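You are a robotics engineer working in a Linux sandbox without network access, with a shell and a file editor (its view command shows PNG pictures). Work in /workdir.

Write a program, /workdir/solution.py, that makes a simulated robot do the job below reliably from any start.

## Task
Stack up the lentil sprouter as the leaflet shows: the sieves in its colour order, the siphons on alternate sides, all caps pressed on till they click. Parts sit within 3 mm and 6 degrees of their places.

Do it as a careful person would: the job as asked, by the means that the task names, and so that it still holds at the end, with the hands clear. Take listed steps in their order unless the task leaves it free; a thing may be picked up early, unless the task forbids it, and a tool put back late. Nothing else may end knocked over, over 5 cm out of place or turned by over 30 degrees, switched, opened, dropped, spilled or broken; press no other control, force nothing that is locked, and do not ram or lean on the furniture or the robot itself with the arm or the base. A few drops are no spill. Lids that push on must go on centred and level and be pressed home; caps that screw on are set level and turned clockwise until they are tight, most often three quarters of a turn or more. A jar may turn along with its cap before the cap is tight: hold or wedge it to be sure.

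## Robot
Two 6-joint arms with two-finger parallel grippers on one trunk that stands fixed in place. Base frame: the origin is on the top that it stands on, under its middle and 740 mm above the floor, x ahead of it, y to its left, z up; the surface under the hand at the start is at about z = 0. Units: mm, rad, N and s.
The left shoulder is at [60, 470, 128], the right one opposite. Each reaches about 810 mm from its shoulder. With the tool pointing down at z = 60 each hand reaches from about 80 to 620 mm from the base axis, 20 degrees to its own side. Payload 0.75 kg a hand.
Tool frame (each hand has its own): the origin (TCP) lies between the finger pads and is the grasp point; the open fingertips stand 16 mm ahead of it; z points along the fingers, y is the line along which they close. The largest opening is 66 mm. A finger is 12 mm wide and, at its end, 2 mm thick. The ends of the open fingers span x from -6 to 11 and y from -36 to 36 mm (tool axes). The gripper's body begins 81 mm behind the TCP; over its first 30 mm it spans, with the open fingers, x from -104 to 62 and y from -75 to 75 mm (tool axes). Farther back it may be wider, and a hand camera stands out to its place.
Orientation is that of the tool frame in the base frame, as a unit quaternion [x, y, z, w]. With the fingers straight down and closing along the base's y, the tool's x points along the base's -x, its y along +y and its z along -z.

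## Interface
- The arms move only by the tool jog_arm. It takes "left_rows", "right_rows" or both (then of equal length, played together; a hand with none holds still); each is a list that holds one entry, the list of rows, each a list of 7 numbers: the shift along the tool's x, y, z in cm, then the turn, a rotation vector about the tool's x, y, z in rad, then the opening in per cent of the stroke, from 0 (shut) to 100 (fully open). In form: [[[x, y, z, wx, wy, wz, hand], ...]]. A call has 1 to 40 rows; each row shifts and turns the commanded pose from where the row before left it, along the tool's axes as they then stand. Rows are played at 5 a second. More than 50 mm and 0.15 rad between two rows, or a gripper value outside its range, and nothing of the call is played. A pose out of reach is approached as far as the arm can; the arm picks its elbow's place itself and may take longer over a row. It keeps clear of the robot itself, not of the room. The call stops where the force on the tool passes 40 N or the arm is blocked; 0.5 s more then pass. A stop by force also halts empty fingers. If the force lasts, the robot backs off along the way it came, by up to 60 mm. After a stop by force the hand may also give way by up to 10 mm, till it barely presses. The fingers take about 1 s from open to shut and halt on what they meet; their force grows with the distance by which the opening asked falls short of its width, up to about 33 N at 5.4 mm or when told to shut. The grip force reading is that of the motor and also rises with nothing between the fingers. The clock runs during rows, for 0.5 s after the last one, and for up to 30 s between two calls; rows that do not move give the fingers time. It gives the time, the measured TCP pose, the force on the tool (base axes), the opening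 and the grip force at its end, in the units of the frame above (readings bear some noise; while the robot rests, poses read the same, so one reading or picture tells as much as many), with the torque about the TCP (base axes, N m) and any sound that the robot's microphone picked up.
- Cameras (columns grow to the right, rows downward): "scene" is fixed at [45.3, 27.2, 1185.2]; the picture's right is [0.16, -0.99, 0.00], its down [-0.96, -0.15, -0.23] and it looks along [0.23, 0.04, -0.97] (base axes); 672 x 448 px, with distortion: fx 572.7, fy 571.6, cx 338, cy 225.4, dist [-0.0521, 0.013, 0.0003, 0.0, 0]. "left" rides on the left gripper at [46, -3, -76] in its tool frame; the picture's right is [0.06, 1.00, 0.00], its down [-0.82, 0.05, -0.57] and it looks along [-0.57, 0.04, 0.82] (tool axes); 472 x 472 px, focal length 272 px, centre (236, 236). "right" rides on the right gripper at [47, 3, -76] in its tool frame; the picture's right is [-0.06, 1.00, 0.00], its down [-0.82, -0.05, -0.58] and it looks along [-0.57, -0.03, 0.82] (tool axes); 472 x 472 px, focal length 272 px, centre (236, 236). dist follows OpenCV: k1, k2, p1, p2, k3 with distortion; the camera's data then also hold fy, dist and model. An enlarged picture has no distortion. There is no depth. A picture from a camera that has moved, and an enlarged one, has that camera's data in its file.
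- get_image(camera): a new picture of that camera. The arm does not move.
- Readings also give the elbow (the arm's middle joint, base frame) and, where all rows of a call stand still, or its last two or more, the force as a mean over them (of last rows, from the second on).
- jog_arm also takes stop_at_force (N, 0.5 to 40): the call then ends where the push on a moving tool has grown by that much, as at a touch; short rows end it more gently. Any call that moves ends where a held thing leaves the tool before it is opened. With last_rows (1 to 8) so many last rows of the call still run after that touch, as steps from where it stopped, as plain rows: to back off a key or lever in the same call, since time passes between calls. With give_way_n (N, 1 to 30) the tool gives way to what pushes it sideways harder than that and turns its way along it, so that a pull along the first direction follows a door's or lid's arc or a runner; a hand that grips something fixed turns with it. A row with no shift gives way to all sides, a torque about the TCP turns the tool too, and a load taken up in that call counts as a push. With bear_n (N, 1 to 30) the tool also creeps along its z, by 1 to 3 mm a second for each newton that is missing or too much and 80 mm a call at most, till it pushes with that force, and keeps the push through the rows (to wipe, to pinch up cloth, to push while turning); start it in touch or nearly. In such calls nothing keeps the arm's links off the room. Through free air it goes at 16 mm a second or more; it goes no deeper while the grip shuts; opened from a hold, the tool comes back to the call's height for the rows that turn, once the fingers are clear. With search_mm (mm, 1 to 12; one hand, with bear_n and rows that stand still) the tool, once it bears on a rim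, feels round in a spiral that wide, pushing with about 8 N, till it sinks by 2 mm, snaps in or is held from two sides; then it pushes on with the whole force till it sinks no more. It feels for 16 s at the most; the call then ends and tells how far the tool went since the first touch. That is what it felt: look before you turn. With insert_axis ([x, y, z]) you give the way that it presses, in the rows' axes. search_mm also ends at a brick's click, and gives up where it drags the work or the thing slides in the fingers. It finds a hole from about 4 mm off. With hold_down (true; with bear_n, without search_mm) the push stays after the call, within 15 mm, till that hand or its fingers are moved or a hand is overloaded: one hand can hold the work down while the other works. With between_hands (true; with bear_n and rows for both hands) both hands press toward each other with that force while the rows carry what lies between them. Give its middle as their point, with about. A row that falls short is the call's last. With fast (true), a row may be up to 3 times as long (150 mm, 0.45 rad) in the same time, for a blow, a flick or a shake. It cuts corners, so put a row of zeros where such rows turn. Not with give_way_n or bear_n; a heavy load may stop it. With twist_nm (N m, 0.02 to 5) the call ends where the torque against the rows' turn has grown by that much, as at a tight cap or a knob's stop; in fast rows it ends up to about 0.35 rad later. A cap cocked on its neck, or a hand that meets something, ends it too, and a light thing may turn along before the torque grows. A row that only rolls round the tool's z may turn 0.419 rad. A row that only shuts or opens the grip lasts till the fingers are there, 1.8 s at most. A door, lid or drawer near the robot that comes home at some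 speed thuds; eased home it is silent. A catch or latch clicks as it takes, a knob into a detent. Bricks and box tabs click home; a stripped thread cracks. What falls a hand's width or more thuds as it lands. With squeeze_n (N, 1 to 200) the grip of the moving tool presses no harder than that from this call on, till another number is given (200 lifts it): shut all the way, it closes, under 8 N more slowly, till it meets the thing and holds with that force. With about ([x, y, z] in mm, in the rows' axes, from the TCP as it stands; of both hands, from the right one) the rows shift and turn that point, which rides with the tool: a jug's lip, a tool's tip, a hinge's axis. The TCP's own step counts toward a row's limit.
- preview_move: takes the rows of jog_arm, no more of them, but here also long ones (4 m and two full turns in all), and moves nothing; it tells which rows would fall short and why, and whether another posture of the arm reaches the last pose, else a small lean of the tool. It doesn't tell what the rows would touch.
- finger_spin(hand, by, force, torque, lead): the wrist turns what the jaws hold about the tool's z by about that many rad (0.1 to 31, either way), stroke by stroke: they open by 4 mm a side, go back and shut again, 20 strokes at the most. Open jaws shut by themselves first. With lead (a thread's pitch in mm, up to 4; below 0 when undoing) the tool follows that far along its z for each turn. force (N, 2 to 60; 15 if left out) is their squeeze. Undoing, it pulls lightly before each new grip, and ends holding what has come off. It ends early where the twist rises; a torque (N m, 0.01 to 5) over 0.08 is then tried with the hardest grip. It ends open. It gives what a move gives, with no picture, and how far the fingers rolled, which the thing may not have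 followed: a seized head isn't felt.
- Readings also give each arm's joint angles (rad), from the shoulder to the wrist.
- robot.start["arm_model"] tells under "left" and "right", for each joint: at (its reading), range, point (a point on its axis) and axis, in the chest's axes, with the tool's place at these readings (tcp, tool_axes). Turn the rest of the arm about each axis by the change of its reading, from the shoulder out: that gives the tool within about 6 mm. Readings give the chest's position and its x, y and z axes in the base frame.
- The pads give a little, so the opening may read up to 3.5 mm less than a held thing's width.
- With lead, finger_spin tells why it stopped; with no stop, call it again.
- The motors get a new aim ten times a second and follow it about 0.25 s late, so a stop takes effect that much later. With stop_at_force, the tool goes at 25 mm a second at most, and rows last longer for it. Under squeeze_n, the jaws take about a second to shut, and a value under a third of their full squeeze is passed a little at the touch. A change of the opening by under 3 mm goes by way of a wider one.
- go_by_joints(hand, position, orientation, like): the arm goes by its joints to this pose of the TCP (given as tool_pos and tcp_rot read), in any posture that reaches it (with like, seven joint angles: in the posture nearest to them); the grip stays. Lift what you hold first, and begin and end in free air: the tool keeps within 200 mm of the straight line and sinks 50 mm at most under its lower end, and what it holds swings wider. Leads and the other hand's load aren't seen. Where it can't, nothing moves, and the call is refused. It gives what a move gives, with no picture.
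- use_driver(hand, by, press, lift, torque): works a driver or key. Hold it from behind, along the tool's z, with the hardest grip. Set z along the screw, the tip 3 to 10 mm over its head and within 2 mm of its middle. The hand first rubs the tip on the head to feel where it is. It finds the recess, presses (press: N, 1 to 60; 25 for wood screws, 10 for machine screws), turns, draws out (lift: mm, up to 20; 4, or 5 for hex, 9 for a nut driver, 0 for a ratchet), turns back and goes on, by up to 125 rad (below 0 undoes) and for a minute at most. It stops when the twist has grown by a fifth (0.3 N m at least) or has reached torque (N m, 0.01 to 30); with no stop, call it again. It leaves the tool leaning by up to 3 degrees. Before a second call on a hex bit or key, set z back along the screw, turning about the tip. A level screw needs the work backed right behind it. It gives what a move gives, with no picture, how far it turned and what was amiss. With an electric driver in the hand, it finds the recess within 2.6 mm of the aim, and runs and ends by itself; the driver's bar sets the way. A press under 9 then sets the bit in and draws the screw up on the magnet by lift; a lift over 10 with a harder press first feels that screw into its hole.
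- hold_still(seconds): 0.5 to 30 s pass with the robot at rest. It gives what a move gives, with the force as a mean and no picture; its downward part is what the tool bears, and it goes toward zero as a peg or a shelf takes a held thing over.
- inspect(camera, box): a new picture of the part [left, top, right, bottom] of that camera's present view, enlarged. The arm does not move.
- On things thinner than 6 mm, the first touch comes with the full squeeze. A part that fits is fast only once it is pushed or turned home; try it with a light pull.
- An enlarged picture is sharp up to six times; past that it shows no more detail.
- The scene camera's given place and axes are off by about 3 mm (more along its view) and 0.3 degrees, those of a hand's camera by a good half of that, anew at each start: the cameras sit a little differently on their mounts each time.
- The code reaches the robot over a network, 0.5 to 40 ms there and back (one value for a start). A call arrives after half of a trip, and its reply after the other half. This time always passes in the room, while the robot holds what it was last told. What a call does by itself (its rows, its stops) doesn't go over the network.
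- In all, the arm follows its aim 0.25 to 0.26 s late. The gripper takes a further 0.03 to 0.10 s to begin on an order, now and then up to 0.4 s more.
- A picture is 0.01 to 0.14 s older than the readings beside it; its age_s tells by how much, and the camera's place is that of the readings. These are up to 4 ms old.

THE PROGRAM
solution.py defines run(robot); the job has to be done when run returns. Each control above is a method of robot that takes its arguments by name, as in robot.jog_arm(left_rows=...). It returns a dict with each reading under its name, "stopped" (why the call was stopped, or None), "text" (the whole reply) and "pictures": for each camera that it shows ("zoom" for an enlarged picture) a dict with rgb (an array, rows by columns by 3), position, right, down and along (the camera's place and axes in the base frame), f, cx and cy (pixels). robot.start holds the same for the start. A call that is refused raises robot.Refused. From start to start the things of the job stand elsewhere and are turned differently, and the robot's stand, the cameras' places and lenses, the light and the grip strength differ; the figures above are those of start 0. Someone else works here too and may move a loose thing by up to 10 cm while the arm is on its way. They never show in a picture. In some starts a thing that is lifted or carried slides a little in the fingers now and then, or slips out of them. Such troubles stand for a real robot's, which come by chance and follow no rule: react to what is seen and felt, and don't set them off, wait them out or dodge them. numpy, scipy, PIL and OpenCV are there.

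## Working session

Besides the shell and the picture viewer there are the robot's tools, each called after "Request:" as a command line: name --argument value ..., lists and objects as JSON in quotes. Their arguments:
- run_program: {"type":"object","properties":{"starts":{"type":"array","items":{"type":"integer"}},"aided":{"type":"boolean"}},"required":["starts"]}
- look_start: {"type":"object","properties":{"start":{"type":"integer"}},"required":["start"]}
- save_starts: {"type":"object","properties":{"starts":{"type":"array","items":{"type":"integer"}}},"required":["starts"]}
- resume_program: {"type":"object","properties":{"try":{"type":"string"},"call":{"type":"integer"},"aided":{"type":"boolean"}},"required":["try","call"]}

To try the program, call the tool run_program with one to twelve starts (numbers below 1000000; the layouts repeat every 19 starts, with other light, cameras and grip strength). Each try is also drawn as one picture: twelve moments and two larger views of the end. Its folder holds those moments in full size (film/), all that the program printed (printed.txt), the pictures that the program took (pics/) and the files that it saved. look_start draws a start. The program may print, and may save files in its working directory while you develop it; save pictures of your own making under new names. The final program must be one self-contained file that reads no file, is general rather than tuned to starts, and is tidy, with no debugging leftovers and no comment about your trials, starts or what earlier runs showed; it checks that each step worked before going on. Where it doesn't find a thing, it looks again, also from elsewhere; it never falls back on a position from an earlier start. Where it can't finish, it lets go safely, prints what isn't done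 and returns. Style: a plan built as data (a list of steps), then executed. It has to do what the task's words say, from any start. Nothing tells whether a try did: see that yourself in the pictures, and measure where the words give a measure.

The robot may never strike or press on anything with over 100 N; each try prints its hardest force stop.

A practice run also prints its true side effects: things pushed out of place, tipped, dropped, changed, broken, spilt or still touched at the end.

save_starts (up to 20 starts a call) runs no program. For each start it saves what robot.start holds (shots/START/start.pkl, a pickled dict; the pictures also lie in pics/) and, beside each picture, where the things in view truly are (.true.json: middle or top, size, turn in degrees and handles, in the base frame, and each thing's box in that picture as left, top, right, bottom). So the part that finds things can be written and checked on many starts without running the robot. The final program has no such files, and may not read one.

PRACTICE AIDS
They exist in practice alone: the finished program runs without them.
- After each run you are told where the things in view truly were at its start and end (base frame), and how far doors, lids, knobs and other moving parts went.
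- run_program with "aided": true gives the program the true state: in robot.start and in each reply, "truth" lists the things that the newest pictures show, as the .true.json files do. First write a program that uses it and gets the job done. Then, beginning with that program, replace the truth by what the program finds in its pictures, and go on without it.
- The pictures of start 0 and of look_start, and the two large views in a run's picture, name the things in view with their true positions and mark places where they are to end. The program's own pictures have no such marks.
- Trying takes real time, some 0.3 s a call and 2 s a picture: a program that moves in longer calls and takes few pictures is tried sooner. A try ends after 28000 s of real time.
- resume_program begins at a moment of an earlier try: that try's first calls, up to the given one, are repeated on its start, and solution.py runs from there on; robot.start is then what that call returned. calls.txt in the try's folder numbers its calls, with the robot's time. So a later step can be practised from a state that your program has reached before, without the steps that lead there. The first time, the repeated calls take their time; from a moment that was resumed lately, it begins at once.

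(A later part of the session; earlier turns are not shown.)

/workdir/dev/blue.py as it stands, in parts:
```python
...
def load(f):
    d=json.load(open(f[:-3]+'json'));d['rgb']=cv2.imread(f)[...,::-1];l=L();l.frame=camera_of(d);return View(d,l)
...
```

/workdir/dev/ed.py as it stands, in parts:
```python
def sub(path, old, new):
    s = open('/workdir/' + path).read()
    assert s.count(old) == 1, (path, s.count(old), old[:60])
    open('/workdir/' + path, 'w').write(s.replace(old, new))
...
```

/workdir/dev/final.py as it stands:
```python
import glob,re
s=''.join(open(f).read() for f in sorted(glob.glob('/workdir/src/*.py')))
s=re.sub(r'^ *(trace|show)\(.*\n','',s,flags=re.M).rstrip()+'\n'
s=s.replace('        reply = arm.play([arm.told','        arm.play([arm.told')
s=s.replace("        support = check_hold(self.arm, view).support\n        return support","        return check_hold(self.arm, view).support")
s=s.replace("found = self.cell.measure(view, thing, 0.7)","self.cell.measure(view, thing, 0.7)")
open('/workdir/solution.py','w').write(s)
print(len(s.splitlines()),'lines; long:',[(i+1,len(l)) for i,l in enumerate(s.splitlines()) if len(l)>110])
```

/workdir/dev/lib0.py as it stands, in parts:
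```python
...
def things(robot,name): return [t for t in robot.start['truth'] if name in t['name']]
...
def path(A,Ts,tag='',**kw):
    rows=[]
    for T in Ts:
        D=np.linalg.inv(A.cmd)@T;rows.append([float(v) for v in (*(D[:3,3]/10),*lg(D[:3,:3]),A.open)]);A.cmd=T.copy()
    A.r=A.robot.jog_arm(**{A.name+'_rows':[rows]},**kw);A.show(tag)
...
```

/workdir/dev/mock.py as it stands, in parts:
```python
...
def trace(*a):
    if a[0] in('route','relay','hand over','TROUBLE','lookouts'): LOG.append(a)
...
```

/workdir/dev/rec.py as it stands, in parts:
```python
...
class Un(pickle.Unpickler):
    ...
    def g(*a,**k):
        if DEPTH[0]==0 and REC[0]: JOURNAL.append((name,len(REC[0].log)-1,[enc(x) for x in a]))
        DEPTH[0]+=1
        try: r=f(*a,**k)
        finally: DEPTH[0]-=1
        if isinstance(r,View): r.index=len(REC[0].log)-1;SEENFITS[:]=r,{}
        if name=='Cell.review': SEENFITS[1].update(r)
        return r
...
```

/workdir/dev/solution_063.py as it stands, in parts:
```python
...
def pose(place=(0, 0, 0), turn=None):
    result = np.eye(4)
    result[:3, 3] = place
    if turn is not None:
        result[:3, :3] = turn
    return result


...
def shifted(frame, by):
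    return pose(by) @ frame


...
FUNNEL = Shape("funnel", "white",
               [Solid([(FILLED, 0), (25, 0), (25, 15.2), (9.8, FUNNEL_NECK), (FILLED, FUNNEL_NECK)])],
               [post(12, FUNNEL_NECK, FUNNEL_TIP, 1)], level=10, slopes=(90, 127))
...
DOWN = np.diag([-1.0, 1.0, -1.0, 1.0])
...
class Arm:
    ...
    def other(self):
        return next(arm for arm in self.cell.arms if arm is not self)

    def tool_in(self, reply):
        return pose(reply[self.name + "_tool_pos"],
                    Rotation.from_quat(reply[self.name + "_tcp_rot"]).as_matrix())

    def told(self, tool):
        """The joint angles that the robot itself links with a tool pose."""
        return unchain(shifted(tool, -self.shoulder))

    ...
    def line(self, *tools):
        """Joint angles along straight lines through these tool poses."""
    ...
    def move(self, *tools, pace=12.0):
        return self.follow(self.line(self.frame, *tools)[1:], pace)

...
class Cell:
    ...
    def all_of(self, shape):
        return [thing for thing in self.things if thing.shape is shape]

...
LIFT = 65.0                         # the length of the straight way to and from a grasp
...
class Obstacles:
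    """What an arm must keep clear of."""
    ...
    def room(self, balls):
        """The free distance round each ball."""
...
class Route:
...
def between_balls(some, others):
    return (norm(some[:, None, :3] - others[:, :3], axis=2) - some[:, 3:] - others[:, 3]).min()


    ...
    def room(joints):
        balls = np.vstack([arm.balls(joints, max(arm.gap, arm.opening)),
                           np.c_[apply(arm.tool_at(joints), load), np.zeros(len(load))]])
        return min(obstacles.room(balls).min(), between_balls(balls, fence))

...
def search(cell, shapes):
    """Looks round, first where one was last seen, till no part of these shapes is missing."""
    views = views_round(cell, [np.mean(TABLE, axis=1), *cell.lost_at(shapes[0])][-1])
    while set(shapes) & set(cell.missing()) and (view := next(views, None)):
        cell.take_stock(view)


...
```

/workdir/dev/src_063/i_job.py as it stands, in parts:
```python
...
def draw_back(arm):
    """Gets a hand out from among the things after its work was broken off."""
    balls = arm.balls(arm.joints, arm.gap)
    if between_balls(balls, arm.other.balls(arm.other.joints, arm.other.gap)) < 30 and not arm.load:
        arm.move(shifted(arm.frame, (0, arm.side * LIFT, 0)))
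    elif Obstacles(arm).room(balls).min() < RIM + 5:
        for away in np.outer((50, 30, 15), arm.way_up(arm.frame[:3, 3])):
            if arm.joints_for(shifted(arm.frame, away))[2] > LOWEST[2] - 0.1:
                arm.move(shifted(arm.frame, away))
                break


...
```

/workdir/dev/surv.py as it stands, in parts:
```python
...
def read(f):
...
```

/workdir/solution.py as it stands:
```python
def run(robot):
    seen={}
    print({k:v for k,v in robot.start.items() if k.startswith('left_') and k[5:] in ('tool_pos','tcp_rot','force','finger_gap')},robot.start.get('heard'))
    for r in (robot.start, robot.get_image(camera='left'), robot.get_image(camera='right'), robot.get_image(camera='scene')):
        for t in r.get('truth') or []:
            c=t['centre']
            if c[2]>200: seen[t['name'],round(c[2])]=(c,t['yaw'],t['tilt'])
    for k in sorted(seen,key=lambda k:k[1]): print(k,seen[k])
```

View /workdir/view/a.jpg

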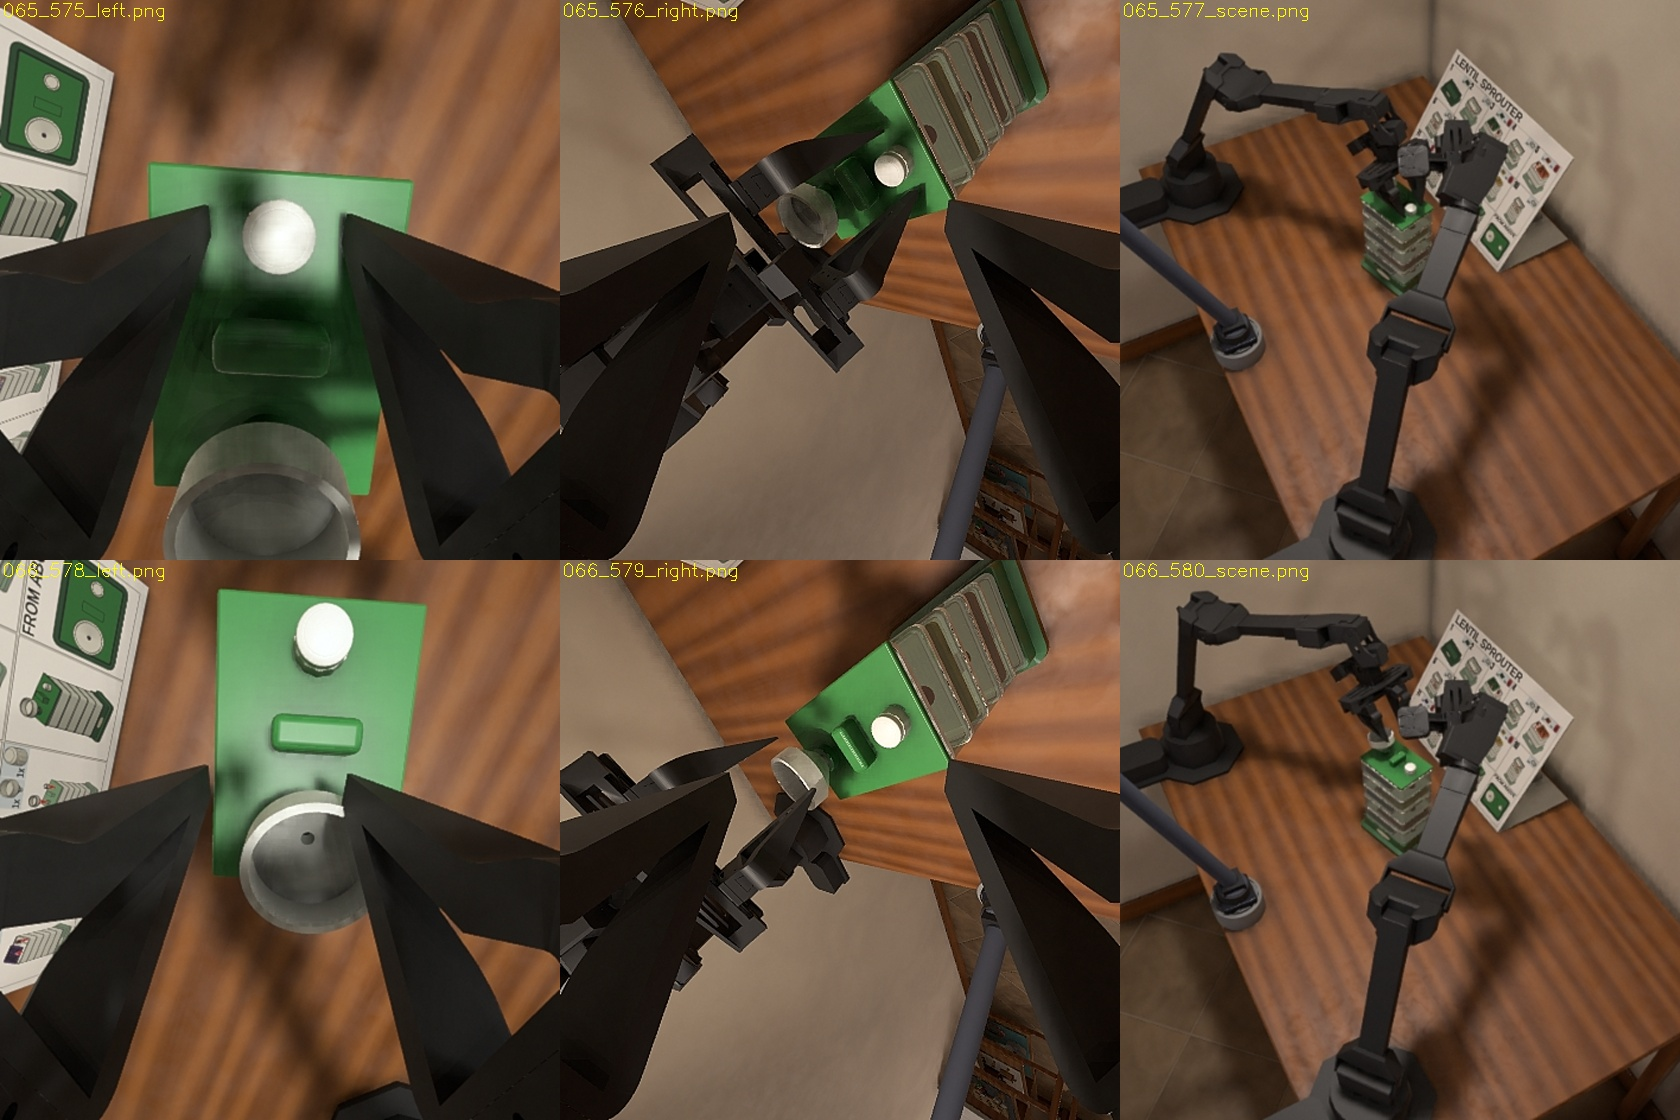

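```bash
cd /workdir && python3 - <<'E'
import sys;sys.path.insert(0,'dev')
from ed import sub
f='src/i_job.py'
sub(f,'''    """Gets a hand out from among the things after its work was broken off."""
    balls = arm.balls(arm.joints, arm.gap)
    if between_balls(balls, arm.other.balls(arm.other.joints, arm.other.gap)) < 30 and not arm.load:
        arm.move(shifted(arm.frame, (0, arm.side * LIFT, 0)))
''','''    """Gets a hand away from the other one where the way is free, or else up from among the things."""
    balls, aside = arm.balls(arm.joints, arm.gap), shifted(arm.frame, (0, arm.side * LIFT, 0))
    swept = np.vstack([arm.balls(joints, arm.gap) for joints in arm.line(arm.frame, aside)])
    close = between_balls(balls, arm.other.balls(arm.other.joints, arm.other.gap)) < 30
    if close and not arm.load and Obstacles(arm, [arm.other.load]).room(swept).min() > 8:
        arm.move(aside)
''')
E
bash dev/mk.sh dev/main.py; cat > dev/tdb.py <<'E'
import sys,glob,re;sys.path.insert(0,'/workdir')
import solution as S
from solution import *
class R: pass
for run in ['062_start170','062_start167','062_start168','062_start152']:
    L=pickle.load(open(f'runs/{run}/log.pkl','rb'));T=open(f'runs/{run}/trace.txt').read()
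    cks=sorted(int(re.search(r'ck(\d+)',f)[1]) for f in glob.glob(f'runs/{run}/ck*.pkl'))
    def state(ck,k):
        cell,_=Un(open(f'runs/{run}/ck{ck}.pkl','rb')).load()
        r=next(L[j][2] for j in range(k,0,-1) if 'left_tcp_rot' in L[j][2])
        for a in cell.arms:
            a.joints=a.told(a.tool_in(r));a.gap=r[a.name+'_finger_gap'];a.move=lambda t,a=a:print('   ',a.name,'moves',(t-a.frame)[:3,3])
        return cell
    # broken-off hand-over
    seg=T.split('STEP funnel')[1];k=int(re.findall(r'\[(\d+)\] gap',seg)[1])-1
    cell=state(cks[-2],k);g=min(cell.arms,key=lambda a:a.gap);f=cell.all_of(FUNNEL)[0];f.hand=g;f.local=pose((2.5,0,48))@DOWN;g.load=f
    print(run,'hand-over, giver',g.name);draw_back(g.other)
    # after the vent cap, hands taken to be close
    k=int(re.findall(r'\[(\d+)\] DONE',T)[0]);cell=state(cks[-1],k);print(run,'end')
    bb=S.between_balls;S.between_balls=lambda a,b:20
    for a in cell.arms: draw_back(a)
    S.between_balls=bb
E
python3 dev/tdb.py; python3 dev/final.py && python3 -c "import solution" && grep -n -i "trace\|show(\|truth\|open(\|imwrite" solution.py; diff dev/solution_063.py solution.py
```

```text
062_start170 hand-over, giver right
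    left moves [ 0.  0. 50.]
062_start170 end
    left moves [ 0. 65.  0.]
    right moves [  0. -65.   0.]
062_start167 hand-over, giver right
    left moves [ 0.  0. 50.]
062_start167 end
    left moves [ 0.  0. 50.]
    right moves [  0. -65.   0.]
062_start168 hand-over, giver right
    left moves [ 0.  0. 50.]
062_start168 end
    right moves [  0. -65.   0.]
062_start152 hand-over, giver right
    left moves [ 0.  0. 50.]
062_start152 end
    left moves [ 0.  0. 30.]
    right moves [  0. -65.   0.]
2208 lines; long: []
2139,2142c2139,2144
<     """Gets a hand out from among the things after its work was broken off."""
<     balls = arm.balls(arm.joints, arm.gap)
<     if between_balls(balls, arm.other.balls(arm.other.joints, arm.other.gap)) < 30 and not arm.load:
<         arm.move(shifted(arm.frame, (0, arm.side * LIFT, 0)))
---
>     """Gets a hand away from the other one where the way is free, or else up from among the things."""
>     balls, aside = arm.balls(arm.joints, arm.gap), shifted(arm.frame, (0, arm.side * LIFT, 0))
>     swept = np.vstack([arm.balls(joints, arm.gap) for joints in arm.line(arm.frame, aside)])
>     close = between_balls(balls, arm.other.balls(arm.other.joints, arm.other.gap)) < 30
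>     if close and not arm.load and Obstacles(arm, [arm.other.load]).room(swept).min() > 8:
>         arm.move(aside)
```

```bash
cd /workdir && python3 - <<'E'
import sys;sys.path.insert(0,'dev')
from ed import sub
f='src/i_job.py'
sub(f,'''arm.other.gap)) < 30
    if close and not arm.load and Obstacles(arm, [arm.other.load]).room(swept).min() > 8:
''','''arm.other.gap)) < 40
    trace("draw back", between_balls(balls, arm.other.balls(arm.other.joints, arm.other.gap)), Obstacles(arm, [arm.other.load]).room(swept).min())
    if close and not arm.load and Obstacles(arm, [arm.other.load]).room(swept).min() > 20:
''')
E
bash dev/mk.sh dev/main.py; python3 dev/tdb.py
```

```text
062_start170 hand-over, giver right
 draw back 33.43923913123868 58.60337896919734
    left moves [ 0. 65.  0.]
062_start170 end
 draw back 20 38.30668497499021
    left moves [ 0. 65.  0.]
 draw back 20 29.808270590408387
    right moves [  0. -65.   0.]
062_start167 hand-over, giver right
 draw back 32.65484592841068 60.1431955834189
    left moves [ 0. 65.  0.]
062_start167 end
 draw back 20 -4.74337981404596
    left moves [ 0.  0. 50.]
 draw back 20 52.11223889274373
    right moves [  0. -65.   0.]
062_start168 hand-over, giver right
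 draw back 31.702429777665145 60.07141211716774
    left moves [ 0. 65.  0.]
062_start168 end
 draw back 20 -5.919306045560814
 draw back 20 60.62604217635146
    right moves [  0. -65.   0.]
062_start152 hand-over, giver right
 draw back 33.13412773824812 57.09437980837504
    left moves [ 0. 65.  0.]
062_start152 end
 draw back 20 -6.974600679933497
    left moves [ 0.  0. 30.]
 draw back 20 52.02237291081127
    right moves [  0. -65.   0.]
```

```bash
cd /workdir && python3 dev/final.py && python3 -c "import solution" && grep -n -i "trace\|show(\|truth\|open(\|imwrite" solution.py; cp -r src dev/src_067; cp solution.py dev/solution_067.py; grep -n "^def draw_back" -A13 solution.py
```

```text
2208 lines; long: []
2138:def draw_back(arm):
2139-    """Gets a hand away from the other one where the way is free, or else up from among the things."""
2140-    balls, aside = arm.balls(arm.joints, arm.gap), shifted(arm.frame, (0, arm.side * LIFT, 0))
2141-    swept = np.vstack([arm.balls(joints, arm.gap) for joints in arm.line(arm.frame, aside)])
2142-    close = between_balls(balls, arm.other.balls(arm.other.joints, arm.other.gap)) < 40
2143-    if close and not arm.load and Obstacles(arm, [arm.other.load]).room(swept).min() > 20:
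2144-        arm.move(aside)
2145-    elif Obstacles(arm).room(balls).min() < RIM + 5:
2146-        for away in np.outer((50, 30, 15), arm.way_up(arm.frame[:3, 3])):
2147-            if arm.joints_for(shifted(arm.frame, away))[2] > LOWEST[2] - 0.1:
2148-                arm.move(shifted(arm.frame, away))
2149-                break
2150-
2151-
```

Request:
run_program --starts '[199,184,185,186,187,188,189,190,191,192,193,194]'

```text
start 199: the program ran to its end; ended at 1100 s after 544 calls; force stops 0; side effects: none; picture: runs/067_start199/film.png
truly, at the start (base frame, mm): drip pan middle [370.0, 30.0, 20.0], turned -74.0 degrees; sprouting tray middle [154.0, -146.0, 20.0], turned -74.0 degrees; green seed sieve middle [447.0, 237.0, 9.0], turned -88.0 degrees; sprouting tray middle [275.0, -356.0, 20.0], turned -61.0 degrees; orange seed sieve middle [240.0, 136.0, 9.0], turned 64.0 degrees; sprouting tray middle [366.0, -179.0, 20.0], turned -60.0 degrees; blue seed sieve middle [397.0, 444.0, 9.0], turned -82.0 degrees; sprouting tray middle [449.0, -349.0, 20.0], turned -99.0 degrees; yellow seed sieve middle [473.0, 149.0, 9.0], turned -90.0 degrees; sprouting tray middle [492.0, -145.0, 20.0], turned -75.0 degrees; purple seed sieve middle [315.0, 262.0, 9.0], turned -90.0 degrees; sprouter lid middle [604.0, -421.0, 15.0], turned 124.0 degrees; watering funnel middle [249.0, -10.0, 21.0], turned -93.0 degrees; siphon cap middle [162.0, 10.0, 9.0], turned 29.0 degrees; siphon cap middle [134.0, 283.0, 9.0], turned -56.0 degrees; siphon cap middle [170.0, 183.0, 9.0], turned 138.0 degrees
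truly, at the end (base frame, mm): drip pan middle [370.0, 30.0, 20.0], turned -74.0 degrees; sprouting tray middle [371.0, 29.0, 86.0], turned 107.0 degrees; green seed sieve middle [366.0, 46.0, 49.0], turned -74.0 degrees; sprouting tray middle [370.0, 29.0, 152.0], turned 107.0 degrees; orange seed sieve middle [376.0, 12.0, 82.0], turned 107.0 degrees; sprouting tray middle [371.0, 29.0, 119.0], turned -73.0 degrees; blue seed sieve middle [365.0, 46.0, 115.0], turned 107.0 degrees; sprouting tray middle [370.0, 29.0, 185.0], turned -73.0 degrees; yellow seed sieve middle [376.0, 12.0, 148.0], turned -74.0 degrees; sprouting tray middle [371.0, 29.0, 53.0], turned -74.0 degrees; purple seed sieve middle [364.0, 46.0, 181.0], turned 107.0 degrees; sprouter lid middle [370.0, 29.0, 213.0], turned -73.0 degrees; watering funnel middle [360.0, 63.0, 229.0], turned -41.0 degrees; siphon cap middle [383.0, -11.0, 50.0], turned -8.0 degrees; siphon cap middle [383.0, -11.0, 116.0], turned 33.0 degrees; vent cap middle [382.0, -9.0, 218.0], turned 44.0 degrees
The sprouter is stacked up.

start 184: the program ran to its end; ended at 1105 s after 542 calls; force stops 0; side effects: none; picture: runs/067_start184/film.png
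truly, at the start (base frame, mm): 
truly, at the end (base frame, mm): drip pan middle [393.0, -1.0, 20.0], turned -90.0 degrees; sprouting tray middle [394.0, -1.0, 119.0], turned -90.0 degrees; green seed sieve middle [394.0, 17.0, 49.0], turned -90.0 degrees; sprouting tray middle [393.0, -1.0, 86.0], turned 90.0 degrees; orange seed sieve middle [393.0, -19.0, 82.0], turned -90.0 degrees; sprouting tray middle [393.0, -1.0, 53.0], turned -90.0 degrees; blue seed sieve middle [395.0, 17.0, 115.0], turned 90.0 degrees; sprouting tray middle [393.0, 0.0, 152.0], turned 90.0 degrees; yellow seed sieve middle [393.0, -17.0, 148.0], turned -89.0 degrees; sprouting tray middle [393.0, 0.0, 185.0], turned -90.0 degrees; purple seed sieve middle [394.0, 19.0, 181.0], turned -89.0 degrees; sprouter lid middle [393.0, 0.0, 213.0], turned -90.0 degrees; watering funnel middle [394.0, 36.0, 229.0], turned -141.0 degrees; siphon cap middle [394.0, -43.0, 116.0], turned -88.0 degrees; siphon cap middle [393.0, -43.0, 50.0], turned 150.0 degrees; vent cap middle [393.0, -40.0, 218.0], turned 20.0 degrees
The sprouter is stacked up.

start 185: the program ran to its end; ended at 1178 s after 599 calls; force stops 0; side effects: none; picture: runs/067_start185/film.png
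truly, at the start (base frame, mm): 
truly, at the end (base frame, mm): drip pan middle [393.0, 0.0, 20.0], turned -90.0 degrees; sprouting tray middle [394.0, 1.0, 86.0], turned 90.0 degrees; green seed sieve middle [393.0, 18.0, 49.0], turned -91.0 degrees; sprouting tray middle [393.0, 1.0, 185.0], turned -90.0 degrees; orange seed sieve middle [394.0, -17.0, 82.0], turned -90.0 degrees; sprouting tray middle [394.0, 0.0, 53.0], turned -90.0 degrees; blue seed sieve middle [393.0, 19.0, 115.0], turned -90.0 degrees; sprouting tray middle [394.0, 0.0, 152.0], turned 90.0 degrees; yellow seed sieve middle [393.0, -17.0, 148.0], turned -90.0 degrees; sprouting tray middle [393.0, 1.0, 119.0], turned -90.0 degrees; purple seed sieve middle [394.0, 19.0, 181.0], turned 90.0 degrees; sprouter lid middle [393.0, 0.0, 213.0], turned -90.0 degrees; watering funnel middle [394.0, 36.0, 229.0], turned -128.0 degrees; siphon cap middle [394.0, -42.0, 50.0], turned -34.0 degrees; siphon cap middle [393.0, -41.0, 116.0], turned 151.0 degrees; siphon cap middle [393.0, -41.0, 182.0], turned 56.0 degrees
The sprouter is stacked up.

start 186: the program ran to its end; ended at 1225 s after 595 calls; force stops 0; side effects: none; picture: runs/067_start186/film.png
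truly, at the start (base frame, mm): 
truly, at the end (base frame, mm): drip pan middle [393.0, 70.0, 20.0], turned -90.0 degrees; sprouting tray middle [392.0, 70.0, 185.0], turned -91.0 degrees; green seed sieve middle [394.0, 87.0, 49.0], turned -90.0 degrees; sprouting tray middle [393.0, 70.0, 152.0], turned 89.0 degrees; orange seed sieve middle [393.0, 53.0, 82.0], turned 90.0 degrees; sprouting tray middle [393.0, 70.0, 53.0], turned -90.0 degrees; blue seed sieve middle [393.0, 87.0, 115.0], turned 89.0 degrees; sprouting tray middle [393.0, 71.0, 86.0], turned 90.0 degrees; yellow seed sieve middle [393.0, 53.0, 148.0], turned -91.0 degrees; sprouting tray middle [393.0, 71.0, 119.0], turned -91.0 degrees; purple seed sieve middle [393.0, 87.0, 181.0], turned 89.0 degrees; sprouter lid middle [391.0, 70.0, 213.0], turned -91.0 degrees; watering funnel middle [392.0, 105.0, 229.0], turned 28.0 degrees; siphon cap middle [393.0, 28.0, 50.0], turned 33.0 degrees; siphon cap middle [393.0, 113.0, 83.0], turned 63.0 degrees; siphon cap middle [392.0, 28.0, 182.0], turned -35.0 degrees
The sprouter is stacked up.

start 187: the program ran to its end; ended at 1119 s after 559 calls; force stops 0; side effects: none; picture: runs/067_start187/film.png
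truly, at the start (base frame, mm): 
truly, at the end (base frame, mm): drip pan middle [393.0, -1.0, 20.0], turned -90.0 degrees; sprouting tray middle [394.0, -2.0, 86.0], turned 90.0 degrees; green seed sieve middle [393.0, 16.0, 49.0], turned -90.0 degrees; sprouting tray middle [393.0, -2.0, 185.0], turned -90.0 degrees; orange seed sieve middle [393.0, -20.0, 82.0], turned -90.0 degrees; sprouting tray middle [393.0, -1.0, 53.0], turned -90.0 degrees; blue seed sieve middle [394.0, 15.0, 115.0], turned 90.0 degrees; sprouting tray middle [393.0, -2.0, 152.0], turned 90.0 degrees; yellow seed sieve middle [393.0, -19.0, 148.0], turned -90.0 degrees; sprouting tray middle [394.0, -1.0, 119.0], turned -90.0 degrees; purple seed sieve middle [393.0, 16.0, 181.0], turned 90.0 degrees; sprouter lid middle [393.0, -1.0, 213.0], turned -91.0 degrees; watering funnel middle [393.0, 34.0, 229.0], turned -152.0 degrees; siphon cap middle [394.0, 40.0, 83.0], turned -38.0 degrees; siphon cap middle [393.0, 40.0, 149.0], turned 82.0 degrees; vent cap middle [392.0, -41.0, 218.0], turned 141.0 degrees
The sprouter is stacked up.

start 188: the program ran to its end; ended at 1816 s after 816 calls; force stops 0; side effects: none; picture: runs/067_start188/film.png
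truly, at the start (base frame, mm): drip pan middle [393.0, -1.0, 20.0], turned -90.0 degrees; sprouting tray middle [191.0, -268.0, 20.0], turned 29.0 degrees; green seed sieve middle [362.0, 188.0, 9.0], turned -79.0 degrees; sprouting tray middle [257.0, -418.0, 20.0], turned -54.0 degrees; orange seed sieve middle [105.0, -61.0, 9.0], turned 17.0 degrees; sprouting tray middle [321.0, -177.0, 20.0], turned -89.0 degrees; blue seed sieve middle [298.0, 447.0, 9.0], turned 125.0 degrees; sprouting tray middle [437.0, -362.0, 20.0], turned -58.0 degrees; yellow seed sieve middle [474.0, 415.0, 9.0], turned -64.0 degrees; sprouting tray middle [508.0, -211.0, 20.0], turned -94.0 degrees; purple seed sieve middle [153.0, 303.0, 9.0], turned -101.0 degrees; sprouter lid middle [605.0, -313.0, 15.0], turned 54.0 degrees; watering funnel middle [253.0, -13.0, 21.0], turned -68.0 degrees; siphon cap middle [252.0, 162.0, 9.0], turned 53.0 degrees; siphon cap middle [196.0, 150.0, 9.0], turned 153.0 degrees; siphon cap middle [136.0, 170.0, 9.0], turned -127.0 degrees
truly, at the end (base frame, mm): drip pan middle [393.0, -1.0, 20.0], turned -90.0 degrees; sprouting tray middle [394.0, -1.0, 185.0], turned -90.0 degrees; green seed sieve middle [393.0, 16.0, 49.0], turned -90.0 degrees; sprouting tray middle [394.0, -1.0, 152.0], turned 90.0 degrees; orange seed sieve middle [394.0, -19.0, 82.0], turned -90.0 degrees; sprouting tray middle [393.0, -1.0, 53.0], turned -90.0 degrees; blue seed sieve middle [394.0, 16.0, 115.0], turned -90.0 degrees; sprouting tray middle [394.0, -2.0, 86.0], turned 90.0 degrees; yellow seed sieve middle [394.0, -18.0, 148.0], turned -90.0 degrees; sprouting tray middle [394.0, -2.0, 119.0], turned -90.0 degrees; purple seed sieve middle [393.0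, 16.0, 181.0], turned 90.0 degrees; sprouter lid middle [394.0, -1.0, 213.0], turned -90.0 degrees; watering funnel middle [143.0, 2.0, 21.0], turned 149.0 degrees; vent cap middle [259.0, 109.0, 8.0], turned 77.0 degrees
Stopped, as the funnel is not held as it seemed to be. Not done: funnel, vent cap.

start 189: the program ran to its end; ended at 1157 s after 554 calls; force stops 0; side effects: none; picture: runs/067_start189/film.png
truly, at the start (base frame, mm): drip pan middle [393.0, -1.0, 20.0], turned -90.0 degrees; sprouting tray middle [133.0, -72.0, 20.0], turned 145.0 degrees; green seed sieve middle [243.0, 392.0, 9.0], turned -4.0 degrees; sprouting tray middle [255.0, -294.0, 20.0], turned 155.0 degrees; orange seed sieve middle [279.0, 98.0, 9.0], turned -140.0 degrees; sprouting tray middle [398.0, -203.0, 20.0], turned -91.0 degrees; blue seed sieve middle [442.0, 484.0, 9.0], turned -92.0 degrees; sprouting tray middle [348.0, -458.0, 20.0], turned -159.0 degrees; yellow seed sieve middle [475.0, 138.0, 9.0], turned -86.0 degrees; sprouting tray middle [512.0, -231.0, 20.0], turned -100.0 degrees; purple seed sieve middle [335.0, 263.0, 9.0], turned -83.0 degrees; sprouter lid middle [631.0, -380.0, 15.0], turned 116.0 degrees; watering funnel middle [281.0, -72.0, 21.0], turned -96.0 degrees; siphon cap middle [109.0, 284.0, 9.0], turned -83.0 degrees; siphon cap middle [143.0, 49.0, 9.0], turned -3.0 degrees; siphon cap middle [179.0, 200.0, 9.0], turned -66.0 degrees
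truly, at the end (base frame, mm): drip pan middle [393.0, -1.0, 20.0], turned -90.0 degrees; sprouting tray middle [394.0, -1.0, 53.0], turned -90.0 degrees; green seed sieve middle [393.0, 17.0, 49.0], turned 90.0 degrees; sprouting tray middle [394.0, -2.0, 152.0], turned 90.0 degrees; orange seed sieve middle [395.0, -19.0, 82.0], turned -90.0 degrees; sprouting tray middle [394.0, -2.0, 119.0], turned -90.0 degrees; blue seed sieve middle [395.0, 16.0, 115.0], turned 90.0 degrees; sprouting tray middle [394.0, -2.0, 86.0], turned 90.0 degrees; yellow seed sieve middle [394.0, -19.0, 148.0], turned -90.0 degrees; sprouting tray middle [394.0, -1.0, 185.0], turned -90.0 degrees; purple seed sieve middle [395.0, 16.0, 181.0], turned 89.0 degrees; sprouter lid middle [394.0, -1.0, 213.0], turned -90.0 degrees; watering funnel middle [395.0, 35.0, 229.0], turned -55.0 degrees; siphon cap middle [394.0, -44.0, 116.0], turned 87.0 degrees; siphon cap middle [394.0, -43.0, 182.0], turned 57.0 degrees; siphon cap middle [394.0, -43.0, 50.0], turned 80.0 degrees
The sprouter is stacked up.

start 190: the program ran to its end; ended at 1102 s after 542 calls; force stops 0; side effects: none; picture: runs/067_start190/film.png
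truly, at the start (base frame, mm): 
truly, at the end (base frame, mm): drip pan middle [393.0, 70.0, 20.0], turned -90.0 degrees; sprouting tray middle [393.0, 70.0, 119.0], turned -90.0 degrees; green seed sieve middle [393.0, 88.0, 49.0], turned -90.0 degrees; sprouting tray middle [393.0, 70.0, 185.0], turned -90.0 degrees; orange seed sieve middle [394.0, 51.0, 82.0], turned -90.0 degrees; sprouting tray middle [393.0, 70.0, 152.0], turned 90.0 degrees; blue seed sieve middle [394.0, 88.0, 115.0], turned 90.0 degrees; sprouting tray middle [394.0, 69.0, 86.0], turned 90.0 degrees; yellow seed sieve middle [393.0, 54.0, 148.0], turned -90.0 degrees; sprouting tray middle [393.0, 70.0, 53.0], turned -90.0 degrees; purple seed sieve middle [392.0, 88.0, 181.0], turned 90.0 degrees; sprouter lid middle [394.0, 71.0, 213.0], turned -90.0 degrees; watering funnel middle [394.0, 107.0, 229.0], turned 123.0 degrees; siphon cap middle [393.0, 28.0, 116.0], turned -176.0 degrees; siphon cap middle [393.0, 28.0, 182.0], turned -24.0 degrees; siphon cap middle [393.0, 28.0, 50.0], turned 92.0 degrees
The sprouter is stacked up.

start 191: the program ran to its end; ended at 1084 s after 540 calls; force stops 0; side effects: none; picture: runs/067_start191/film.png
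truly, at the start (base frame, mm): drip pan middle [358.0, 35.0, 20.0], turned -90.0 degrees; sprouting tray middle [151.0, -112.0, 20.0], turned -78.0 degrees; green seed sieve middle [420.0, 303.0, 9.0], turned -113.0 degrees; sprouting tray middle [185.0, -270.0, 20.0], turned -139.0 degrees; orange seed sieve middle [289.0, 187.0, 9.0], turned -100.0 degrees; sprouting tray middle [376.0, -138.0, 20.0], turned -87.0 degrees; blue seed sieve middle [474.0, 495.0, 9.0], turned -27.0 degrees; sprouting tray middle [358.0, -310.0, 20.0], turned -93.0 degrees; yellow seed sieve middle [445.0, 163.0, 9.0], turned -109.0 degrees; sprouting tray middle [520.0, -161.0, 20.0], turned -92.0 degrees; purple seed sieve middle [337.0, 334.0, 9.0], turned -108.0 degrees; sprouter lid middle [497.0, -348.0, 15.0], turned -69.0 degrees; watering funnel middle [207.0, 13.0, 21.0], turned -85.0 degrees; siphon cap middle [168.0, 190.0, 9.0], turned 43.0 degrees; siphon cap middle [208.0, 153.0, 9.0], turned -81.0 degrees; siphon cap middle [236.0, 367.0, 9.0], turned -61.0 degrees
truly, at the end (base frame, mm): drip pan middle [358.0, 35.0, 20.0], turned -90.0 degrees; sprouting tray middle [358.0, 34.0, 152.0], turned 90.0 degrees; green seed sieve middle [357.0, 53.0, 49.0], turned -90.0 degrees; sprouting tray middle [358.0, 34.0, 86.0], turned 90.0 degrees; orange seed sieve middle [358.0, 16.0, 82.0], turned -89.0 degrees; sprouting tray middle [358.0, 35.0, 53.0], turned -90.0 degrees; blue seed sieve middle [358.0, 53.0, 115.0], turned -90.0 degrees; sprouting tray middle [357.0, 34.0, 185.0], turned -90.0 degrees; yellow seed sieve middle [359.0, 15.0, 148.0], turned -90.0 degrees; sprouting tray middle [358.0, 34.0, 119.0], turned -90.0 degrees; purple seed sieve middle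 [358.0, 51.0, 181.0], turned 90.0 degrees; sprouter lid middle [357.0, 34.0, 213.0], turned -90.0 degrees; watering funnel middle [357.0, 69.0, 229.0], turned 8.0 degrees; siphon cap middle [358.0, -7.0, 50.0], turned 89.0 degrees; siphon cap middle [357.0, -8.0, 182.0], turned -32.0 degrees; siphon cap middle [358.0, -8.0, 116.0], turned 82.0 degrees
The sprouter is stacked up.

start 192: the program ran to its end; ended at 1109 s after 545 calls; force stops 0; side effects: none; picture: runs/067_start192/film.png
truly, at the start (base frame, mm): drip pan middle [393.0, -1.0, 20.0], turned -90.0 degrees; sprouting tray middle [123.0, -83.0, 20.0], turned 76.0 degrees; green seed sieve middle [442.0, 249.0, 9.0], turned -83.0 degrees; sprouting tray middle [185.0, -263.0, 20.0], turned -50.0 degrees; orange seed sieve middle [320.0, 172.0, 9.0], turned -95.0 degrees; sprouting tray middle [414.0, -179.0, 20.0], turned -84.0 degrees; blue seed sieve middle [147.0, 240.0, 9.0], turned 1.0 degrees; sprouting tray middle [426.0, -342.0, 20.0], turned -112.0 degrees; yellow seed sieve middle [474.0, 141.0, 9.0], turned -91.0 degrees; sprouting tray middle [578.0, -276.0, 20.0], turned -75.0 degrees; purple seed sieve middle [326.0, 299.0, 9.0], turned -94.0 degrees; sprouter lid middle [522.0, -439.0, 15.0], turned 59.0 degrees; watering funnel middle [229.0, -10.0, 21.0], turned -71.0 degrees; siphon cap middle [310.0, -134.0, 9.0], turned -52.0 degrees; siphon cap middle [331.0, -101.0, 9.0], turned 162.0 degrees; siphon cap middle [261.0, -138.0, 9.0], turned 136.0 degrees
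truly, at the end (base frame, mm): drip pan middle [393.0, 0.0, 20.0], turned -90.0 degrees; sprouting tray middle [394.0, 0.0, 119.0], turned -89.0 degrees; green seed sieve middle [393.0, 18.0, 49.0], turned -90.0 degrees; sprouting tray middle [394.0, 0.0, 86.0], turned 91.0 degrees; orange seed sieve middle [393.0, -18.0, 82.0], turned -89.0 degrees; sprouting tray middle [394.0, 0.0, 53.0], turned -90.0 degrees; blue seed sieve middle [394.0, 17.0, 115.0], turned -89.0 degrees; sprouting tray middle [394.0, 0.0, 152.0], turned 90.0 degrees; yellow seed sieve middle [394.0, -17.0, 148.0], turned -89.0 degrees; sprouting tray middle [394.0, -1.0, 185.0], turned -89.0 degrees; purple seed sieve middle [394.0, 16.0, 181.0], turned 91.0 degrees; sprouter lid middle [395.0, 0.0, 213.0], turned -89.0 degrees; watering funnel middle [394.0, 35.0, 229.0], turned -99.0 degrees; siphon cap middle [394.0, -42.0, 50.0], turned -167.0 degrees; siphon cap middle [394.0, -42.0, 116.0], turned 147.0 degrees; siphon cap middle [395.0, -43.0, 182.0], turned -50.0 degrees
The sprouter is stacked up.

start 193: the program ran to its end; ended at 1066 s after 513 calls; force stops 0; side effects: none; picture: runs/067_start193/film.png
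truly, at the start (base frame, mm): drip pan middle [393.0, 70.0, 20.0], turned -90.0 degrees; sprouting tray middle [268.0, -121.0, 20.0], turned -82.0 degrees; green seed sieve middle [455.0, 306.0, 9.0], turned -97.0 degrees; sprouting tray middle [212.0, -312.0, 20.0], turned -7.0 degrees; orange seed sieve middle [324.0, 192.0, 9.0], turned -117.0 degrees; sprouting tray middle [412.0, -105.0, 20.0], turned -82.0 degrees; blue seed sieve middle [395.0, 474.0, 9.0], turned -143.0 degrees; sprouting tray middle [427.0, -283.0, 20.0], turned -71.0 degrees; yellow seed sieve middle [341.0, 353.0, 9.0], turned 43.0 degrees; sprouting tray middle [542.0, -106.0, 20.0], turned -87.0 degrees; purple seed sieve middle [174.0, 221.0, 9.0], turned 126.0 degrees; sprouter lid middle [545.0, -233.0, 15.0], turned -81.0 degrees; watering funnel middle [238.0, 19.0, 21.0], turned -121.0 degrees; siphon cap middle [226.0, 292.0, 9.0], turned -67.0 degrees; siphon cap middle [363.0, 593.0, 9.0], turned -101.0 degrees; siphon cap middle [244.0, 512.0, 9.0], turned 53.0 degrees
truly, at the end (base frame, mm): drip pan middle [393.0, 70.0, 20.0], turned -90.0 degrees; sprouting tray middle [394.0, 70.0, 185.0], turned -89.0 degrees; green seed sieve middle [393.0, 87.0, 49.0], turned -90.0 degrees; sprouting tray middle [394.0, 70.0, 152.0], turned 91.0 degrees; orange seed sieve middle [395.0, 52.0, 82.0], turned -89.0 degrees; sprouting tray middle [394.0, 70.0, 53.0], turned -90.0 degrees; blue seed sieve middle [394.0, 87.0, 115.0], turned -89.0 degrees; sprouting tray middle [394.0, 70.0, 86.0], turned 90.0 degrees; yellow seed sieve middle [395.0, 53.0, 148.0], turned -89.0 degrees; sprouting tray middle [394.0, 70.0, 119.0], turned -89.0 degrees; purple seed sieve middle [394.0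, 88.0, 181.0], turned -88.0 degrees; sprouter lid middle [394.0, 70.0, 213.0], turned -89.0 degrees; watering funnel middle [393.0, 106.0, 229.0], turned 94.0 degrees; siphon cap middle [394.0, 28.0, 50.0], turned 62.0 degrees; siphon cap middle [395.0, 28.0, 182.0], turned 50.0 degrees; siphon cap middle [395.0, 28.0, 116.0], turned 124.0 degrees
The sprouter is stacked up.

start 194: the program ran to its end; ended at 1115 s after 541 calls; force stops 0; side effects: none; picture: runs/067_start194/film.png
truly, at the start (base frame, mm): drip pan middle [393.0, 70.0, 20.0], turned -90.0 degrees; sprouting tray middle [295.0, -144.0, 20.0], turned -97.0 degrees; green seed sieve middle [454.0, 348.0, 9.0], turned -103.0 degrees; sprouting tray middle [123.0, -269.0, 20.0], turned 167.0 degrees; orange seed sieve middle [176.0, 120.0, 9.0], turned 39.0 degrees; sprouting tray middle [419.0, -122.0, 20.0], turned -99.0 degrees; blue seed sieve middle [494.0, 536.0, 9.0], turned -77.0 degrees; sprouting tray middle [355.0, -293.0, 20.0], turned -118.0 degrees; yellow seed sieve middle [473.0, 220.0, 9.0], turned -90.0 degrees; sprouting tray middle [514.0, -110.0, 20.0], turned -93.0 degrees; purple seed sieve middle [219.0, 473.0, 9.0], turned -166.0 degrees; sprouter lid middle [553.0, -338.0, 15.0], turned 117.0 degrees; watering funnel middle [249.0, 26.0, 21.0], turned -71.0 degrees; siphon cap middle [215.0, 186.0, 9.0], turned -73.0 degrees; siphon cap middle [281.0, 146.0, 9.0], turned 155.0 degrees; siphon cap middle [339.0, -48.0, 9.0], turned 122.0 degrees
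truly, at the end (base frame, mm): drip pan middle [393.0, 70.0, 20.0], turned -90.0 degrees; sprouting tray middle [394.0, 70.0, 152.0], turned 90.0 degrees; green seed sieve middle [394.0, 87.0, 49.0], turned -90.0 degrees; sprouting tray middle [394.0, 70.0, 185.0], turned -90.0 degrees; orange seed sieve middle [394.0, 52.0, 82.0], turned 90.0 degrees; sprouting tray middle [394.0, 69.0, 119.0], turned -90.0 degrees; blue seed sieve middle [393.0, 87.0, 115.0], turned -90.0 degrees; sprouting tray middle [394.0, 69.0, 86.0], turned 90.0 degrees; yellow seed sieve middle [395.0, 52.0, 148.0], turned -90.0 degrees; sprouting tray middle [394.0, 70.0, 53.0], turned -90.0 degrees; purple seed sieve middle [394.0, 88.0, 181.0], turned -90.0 degrees; sprouter lid middle [393.0, 70.0, 213.0], turned -90.0 degrees; watering funnel middle [393.0, 106.0, 229.0], turned 62.0 degrees; siphon cap middle [394.0, 27.0, 116.0], turned 77.0 degrees; siphon cap middle [394.0, 28.0, 50.0], turned 112.0 degrees; siphon cap middle [394.0, 28.0, 182.0], turned 100.0 degrees
The sprouter is stacked up.
```

```bash
cd /workdir; python3 - <<'E'
import cv2,numpy as np,glob,re
F=sorted(glob.glob('runs/067_start188/pics/*.png'),key=lambda f:int(re.search(r'pics/(\d+)',f)[1]))
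z=[i for i,f in enumerate(F) if 'zoom' in f][-7:]
print([F[i][-12:] for i in z])
fs=[f for i in (z[0],z[1],z[-1]) for f in F[i+1:i+5]]
ims=[cv2.resize(cv2.imread(f),(450,450),interpolation=cv2.INTER_AREA) for f in fs]
for f,im in zip(fs,ims): cv2.putText(im,f.split('/')[-1],(2,16),0,.6,(0,255,255),1)
cv2.imwrite('view/a.jpg',np.vstack([np.hstack(ims[i:i+4]) for i in (0,4,8)]))
E
python3 dev/sup.py 062 055 | tail -20; cat dev/sup.py; grep -n "def track" -A42 src/f_cell.py;  grep -n "def measure" -A22 src/f_cell.py; grep -n "def review" -A16 src/f_cell.py
```

```text
['557_zoom.png', '605_zoom.png', '653_zoom.png', '701_zoom.png', '748_zoom.png', '796_zoom.png', '846_zoom.png']
funnel lookmax 16 0.58/0.9 0.59/1.0 0.60/0.9 0.61/0.9 0.68/0.9 med 0.82 055_343:498
funnel own 48 0.66/0.6 0.68/0.6 0.70/0.5 0.71/0.6 0.71/0.6 med 0.98 062_171:500
funnel take2 32 0.69/1.0 0.73/1.0 0.75/1.0 0.77/1.0 0.77/1.0 med 0.90 055_346:516
lid end 16 0.74/0.8 0.79/0.8 0.86/0.7 0.86/0.8 0.88/0.8 med 0.91 055_346:500
lid lookmax 17 0.83/0.9 0.89/0.9 0.89/0.9 0.89/0.9 0.90/0.8 med 0.91 055_346:491
lid own 35 0.90/0.5 0.92/0.7 0.92/0.7 0.93/0.7 0.94/0.4 med 0.97 055_158:481
lid take2 18 0.96/0.8 0.99/0.6 1.00/0.4 1.00/0.4 1.00/0.4 med 1.00 062_171:467
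sieve end 82 0.00/0.0 0.00/0.0 0.75/0.6 0.77/0.5 0.82/0.6 med 0.97 055_341:344
sieve lookmax 85 0.75/0.9 0.75/0.9 0.77/0.9 0.79/0.9 0.81/0.9 med 0.91 062_128:171
sieve own 253 0.80/0.5 0.81/0.5 0.81/0.6 0.84/0.5 0.84/0.5 med 0.97 055_345:406
sieve take2 82 0.02/0.7 0.96/0.8 0.96/0.9 0.96/0.9 0.98/0.8 med 1.00 062_167:168
siphon cap lookmax 80 0.74/0.6 0.74/0.6 0.74/0.7 0.75/0.5 0.75/0.8 med 0.84 055_158:105
siphon cap own 95 0.76/0.4 0.79/0.4 0.82/0.4 0.83/0.4 0.84/0.4 med 0.95 062_166:107
siphon cap take2 87 0.01/1.0 0.87/1.0 0.88/1.0 0.90/1.0 0.91/1.0 med 1.00 055_128:88
tray end 80 0.67/1.0 0.71/1.0 0.73/0.9 0.73/1.0 0.74/1.0 med 0.84 055_343:389
tray lookmax 81 0.67/0.9 0.69/0.9 0.71/0.9 0.71/0.9 0.71/0.9 med 0.80 062_170:210
tray take2 84 0.02/0.6 0.66/0.8 0.67/0.8 0.68/0.5 0.70/0.7 med 0.90 062_128:115
vent cap lookmax 16 0.84/0.9 0.87/1.0 0.88/0.9 0.88/1.0 0.89/0.9 med 0.91 055_345:519
vent cap own 38 0.78/0.6 0.89/0.7 0.90/0.6 0.92/0.6 0.92/0.6 med 0.99 062_166:573
vent cap take2 22 0.87/1.0 0.99/1.0 1.00/1.0 1.00/1.0 1.00/1.0 med 1.00 055_341:540
import sys,glob,re,numpy as np,collections
D=collections.defaultdict(list)
for pat in sys.argv[1:]:
  for d in sorted(glob.glob(f'runs/{pat}*')):
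    prev=None
    for l in open(d+'/trace.txt'):
        m=re.match(r'\[(\d+)\] (STEP|take|look|own|touch|end|base) (.*)',l)
        if not m: continue
        if m[2]=='STEP': step=re.sub(r'[\d. ]+$','',m[3]);step='sieve' if 'sieve' in step else step;prev=None;continue
        f=re.findall(r'(\d\.\d\d)/(\d\.\d\d)',m[3])
        if not f: continue
        s,sh=map(float,f[-1])
        tag=m[2]
        if tag in('look','take'):
            if prev and prev[0]==tag:
                if tag=='look': D[step,'lookmax'].append((max(s,prev[1]),sh,d[5:]+':'+m[1]))
                tag+='2'
        D[step,tag].append((s,sh,d[5:]+':'+m[1]));prev=(tag,s)
for k in sorted(D):
    if k[1] in('lookmax','end','take2','own'):
        v=sorted(D[k]);print(*k,len(v),*['%.2f/%.1f'%x[:2] for x in v[:5]],'med %.2f'%v[len(v)//2][0],v[0][2].replace('_start','_'))
155:    def track(self, view, things, slack):
156-        """Measures the first of things that may, all as one, have moved by about slack."""
157-        thing = things[0]
158-        turn = twice(thing.hand.frame) if thing.hand else np.eye(6)
159-        still = self.sight(view, thing).support
160-        if still < 0.9 and thing.shape.girth * view.scale(thing.place) > 16 \
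161-                and self.sight(view, thing, turn @ slack @ turn.T).support > max(still + 0.1, 0.6):
162-            trace("moved", thing.shape.name, still)
163-            self.belief.loosen(things, slack)
164-            self.measure(view, thing)
165-        return self.review(view, [thing]).get(thing, Fit(thing.frame))
166-
167-    def tell_ends_apart(self, view, thing, found):
168-        """Turns a thing's pose round if its marks match better that way."""
169-        turn = flat(0, 0, 0, thing.shape.period)
170-        if thing.shape in SIEVES.values():
171-            evidence = slots_along_y(view, found.pose)
172-        else:
173-            other = found.pose @ turn
174-            evidence = found.share * (found.detail - fit(
175-                view, thing.shape, other, spread(0.3, 0.3 * DEG), (), other, 1).detail)
176-        thing.facing += evidence * view.scale(thing.place) ** 2
177-        if thing.facing < 0:
178-            thing.local, thing.facing = thing.local @ turn, -thing.facing
179-
180-    def review(self, view, things=None):
181-        """Measures these things, or all that the picture should show well; returns the fits."""
182-        shares = {thing: view.sees(apply(thing.frame, thing.shape.skin)).mean()
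183-                  for thing in things or self.loose() + self.carriers()[-1:]}
184-        fits = {}
185-        for thing in sorted(shares, key=lambda thing: -shares[thing] * len(thing.shape.skin)):
186-            if shares[thing] > (0 if things else 0.6) and view.scale(thing.place) > 0.5:
187-                fits[thing] = found = self.measure(view, thing, 0.5 if things else 0.7)
188-                if found.support > 0.7 and thing.shape.period and thing in self.loose():
189-                    self.tell_ends_apart(view, thing, found)
190-        return fits
191-
192-    def take_stock(self, view):
193-        """Forgets the loose things that the picture shows to be gone, and looks for missing ones."""
194-        fits = self.review(view)
195-        for thing in self.loose():
196-            if thing in fits and fits[thing].support < 0.5 and self.share_in_sight(view, thing) > 0.7 \
197-                    and self.sight(view, thing, ON_TABLE / 2).support < 0.8:
145:    def measure(self, view, thing, enough=0.55):
146-        """Learns from a thing's outline if enough of it shows where it is expected."""
147-        found = self.sight(view, thing)
148-        if found.support > enough:
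149-            trust = found.support ** 2
150-            self.belief.absorb(self.belief.between(thing, view.lens)[0], offset(found.pose, thing.frame),
151-                               trust * found.information, trust * found.pull)
152-            view.camera = view.lens.frame
153-        return found
154-
155-    def track(self, view, things, slack):
156-        """Measures the first of things that may, all as one, have moved by about slack."""
157-        thing = things[0]
158-        turn = twice(thing.hand.frame) if thing.hand else np.eye(6)
159-        still = self.sight(view, thing).support
160-        if still < 0.9 and thing.shape.girth * view.scale(thing.place) > 16 \
161-                and self.sight(view, thing, turn @ slack @ turn.T).support > max(still + 0.1, 0.6):
162-            trace("moved", thing.shape.name, still)
163-            self.belief.loosen(things, slack)
164-            self.measure(view, thing)
165-        return self.review(view, [thing]).get(thing, Fit(thing.frame))
166-
167-    def tell_ends_apart(self, view, thing, found):
180:    def review(self, view, things=None):
181-        """Measures these things, or all that the picture should show well; returns the fits."""
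182-        shares = {thing: view.sees(apply(thing.frame, thing.shape.skin)).mean()
183-                  for thing in things or self.loose() + self.carriers()[-1:]}
184-        fits = {}
185-        for thing in sorted(shares, key=lambda thing: -shares[thing] * len(thing.shape.skin)):
186-            if shares[thing] > (0 if things else 0.6) and view.scale(thing.place) > 0.5:
187-                fits[thing] = found = self.measure(view, thing, 0.5 if things else 0.7)
188-                if found.support > 0.7 and thing.shape.period and thing in self.loose():
189-                    self.tell_ends_apart(view, thing, found)
190-        return fits
191-
192-    def take_stock(self, view):
193-        """Forgets the loose things that the picture shows to be gone, and looks for missing ones."""
194-        fits = self.review(view)
195-        for thing in self.loose():
196-            if thing in fits and fits[thing].support < 0.5 and self.share_in_sight(view, thing) > 0.7 \
```

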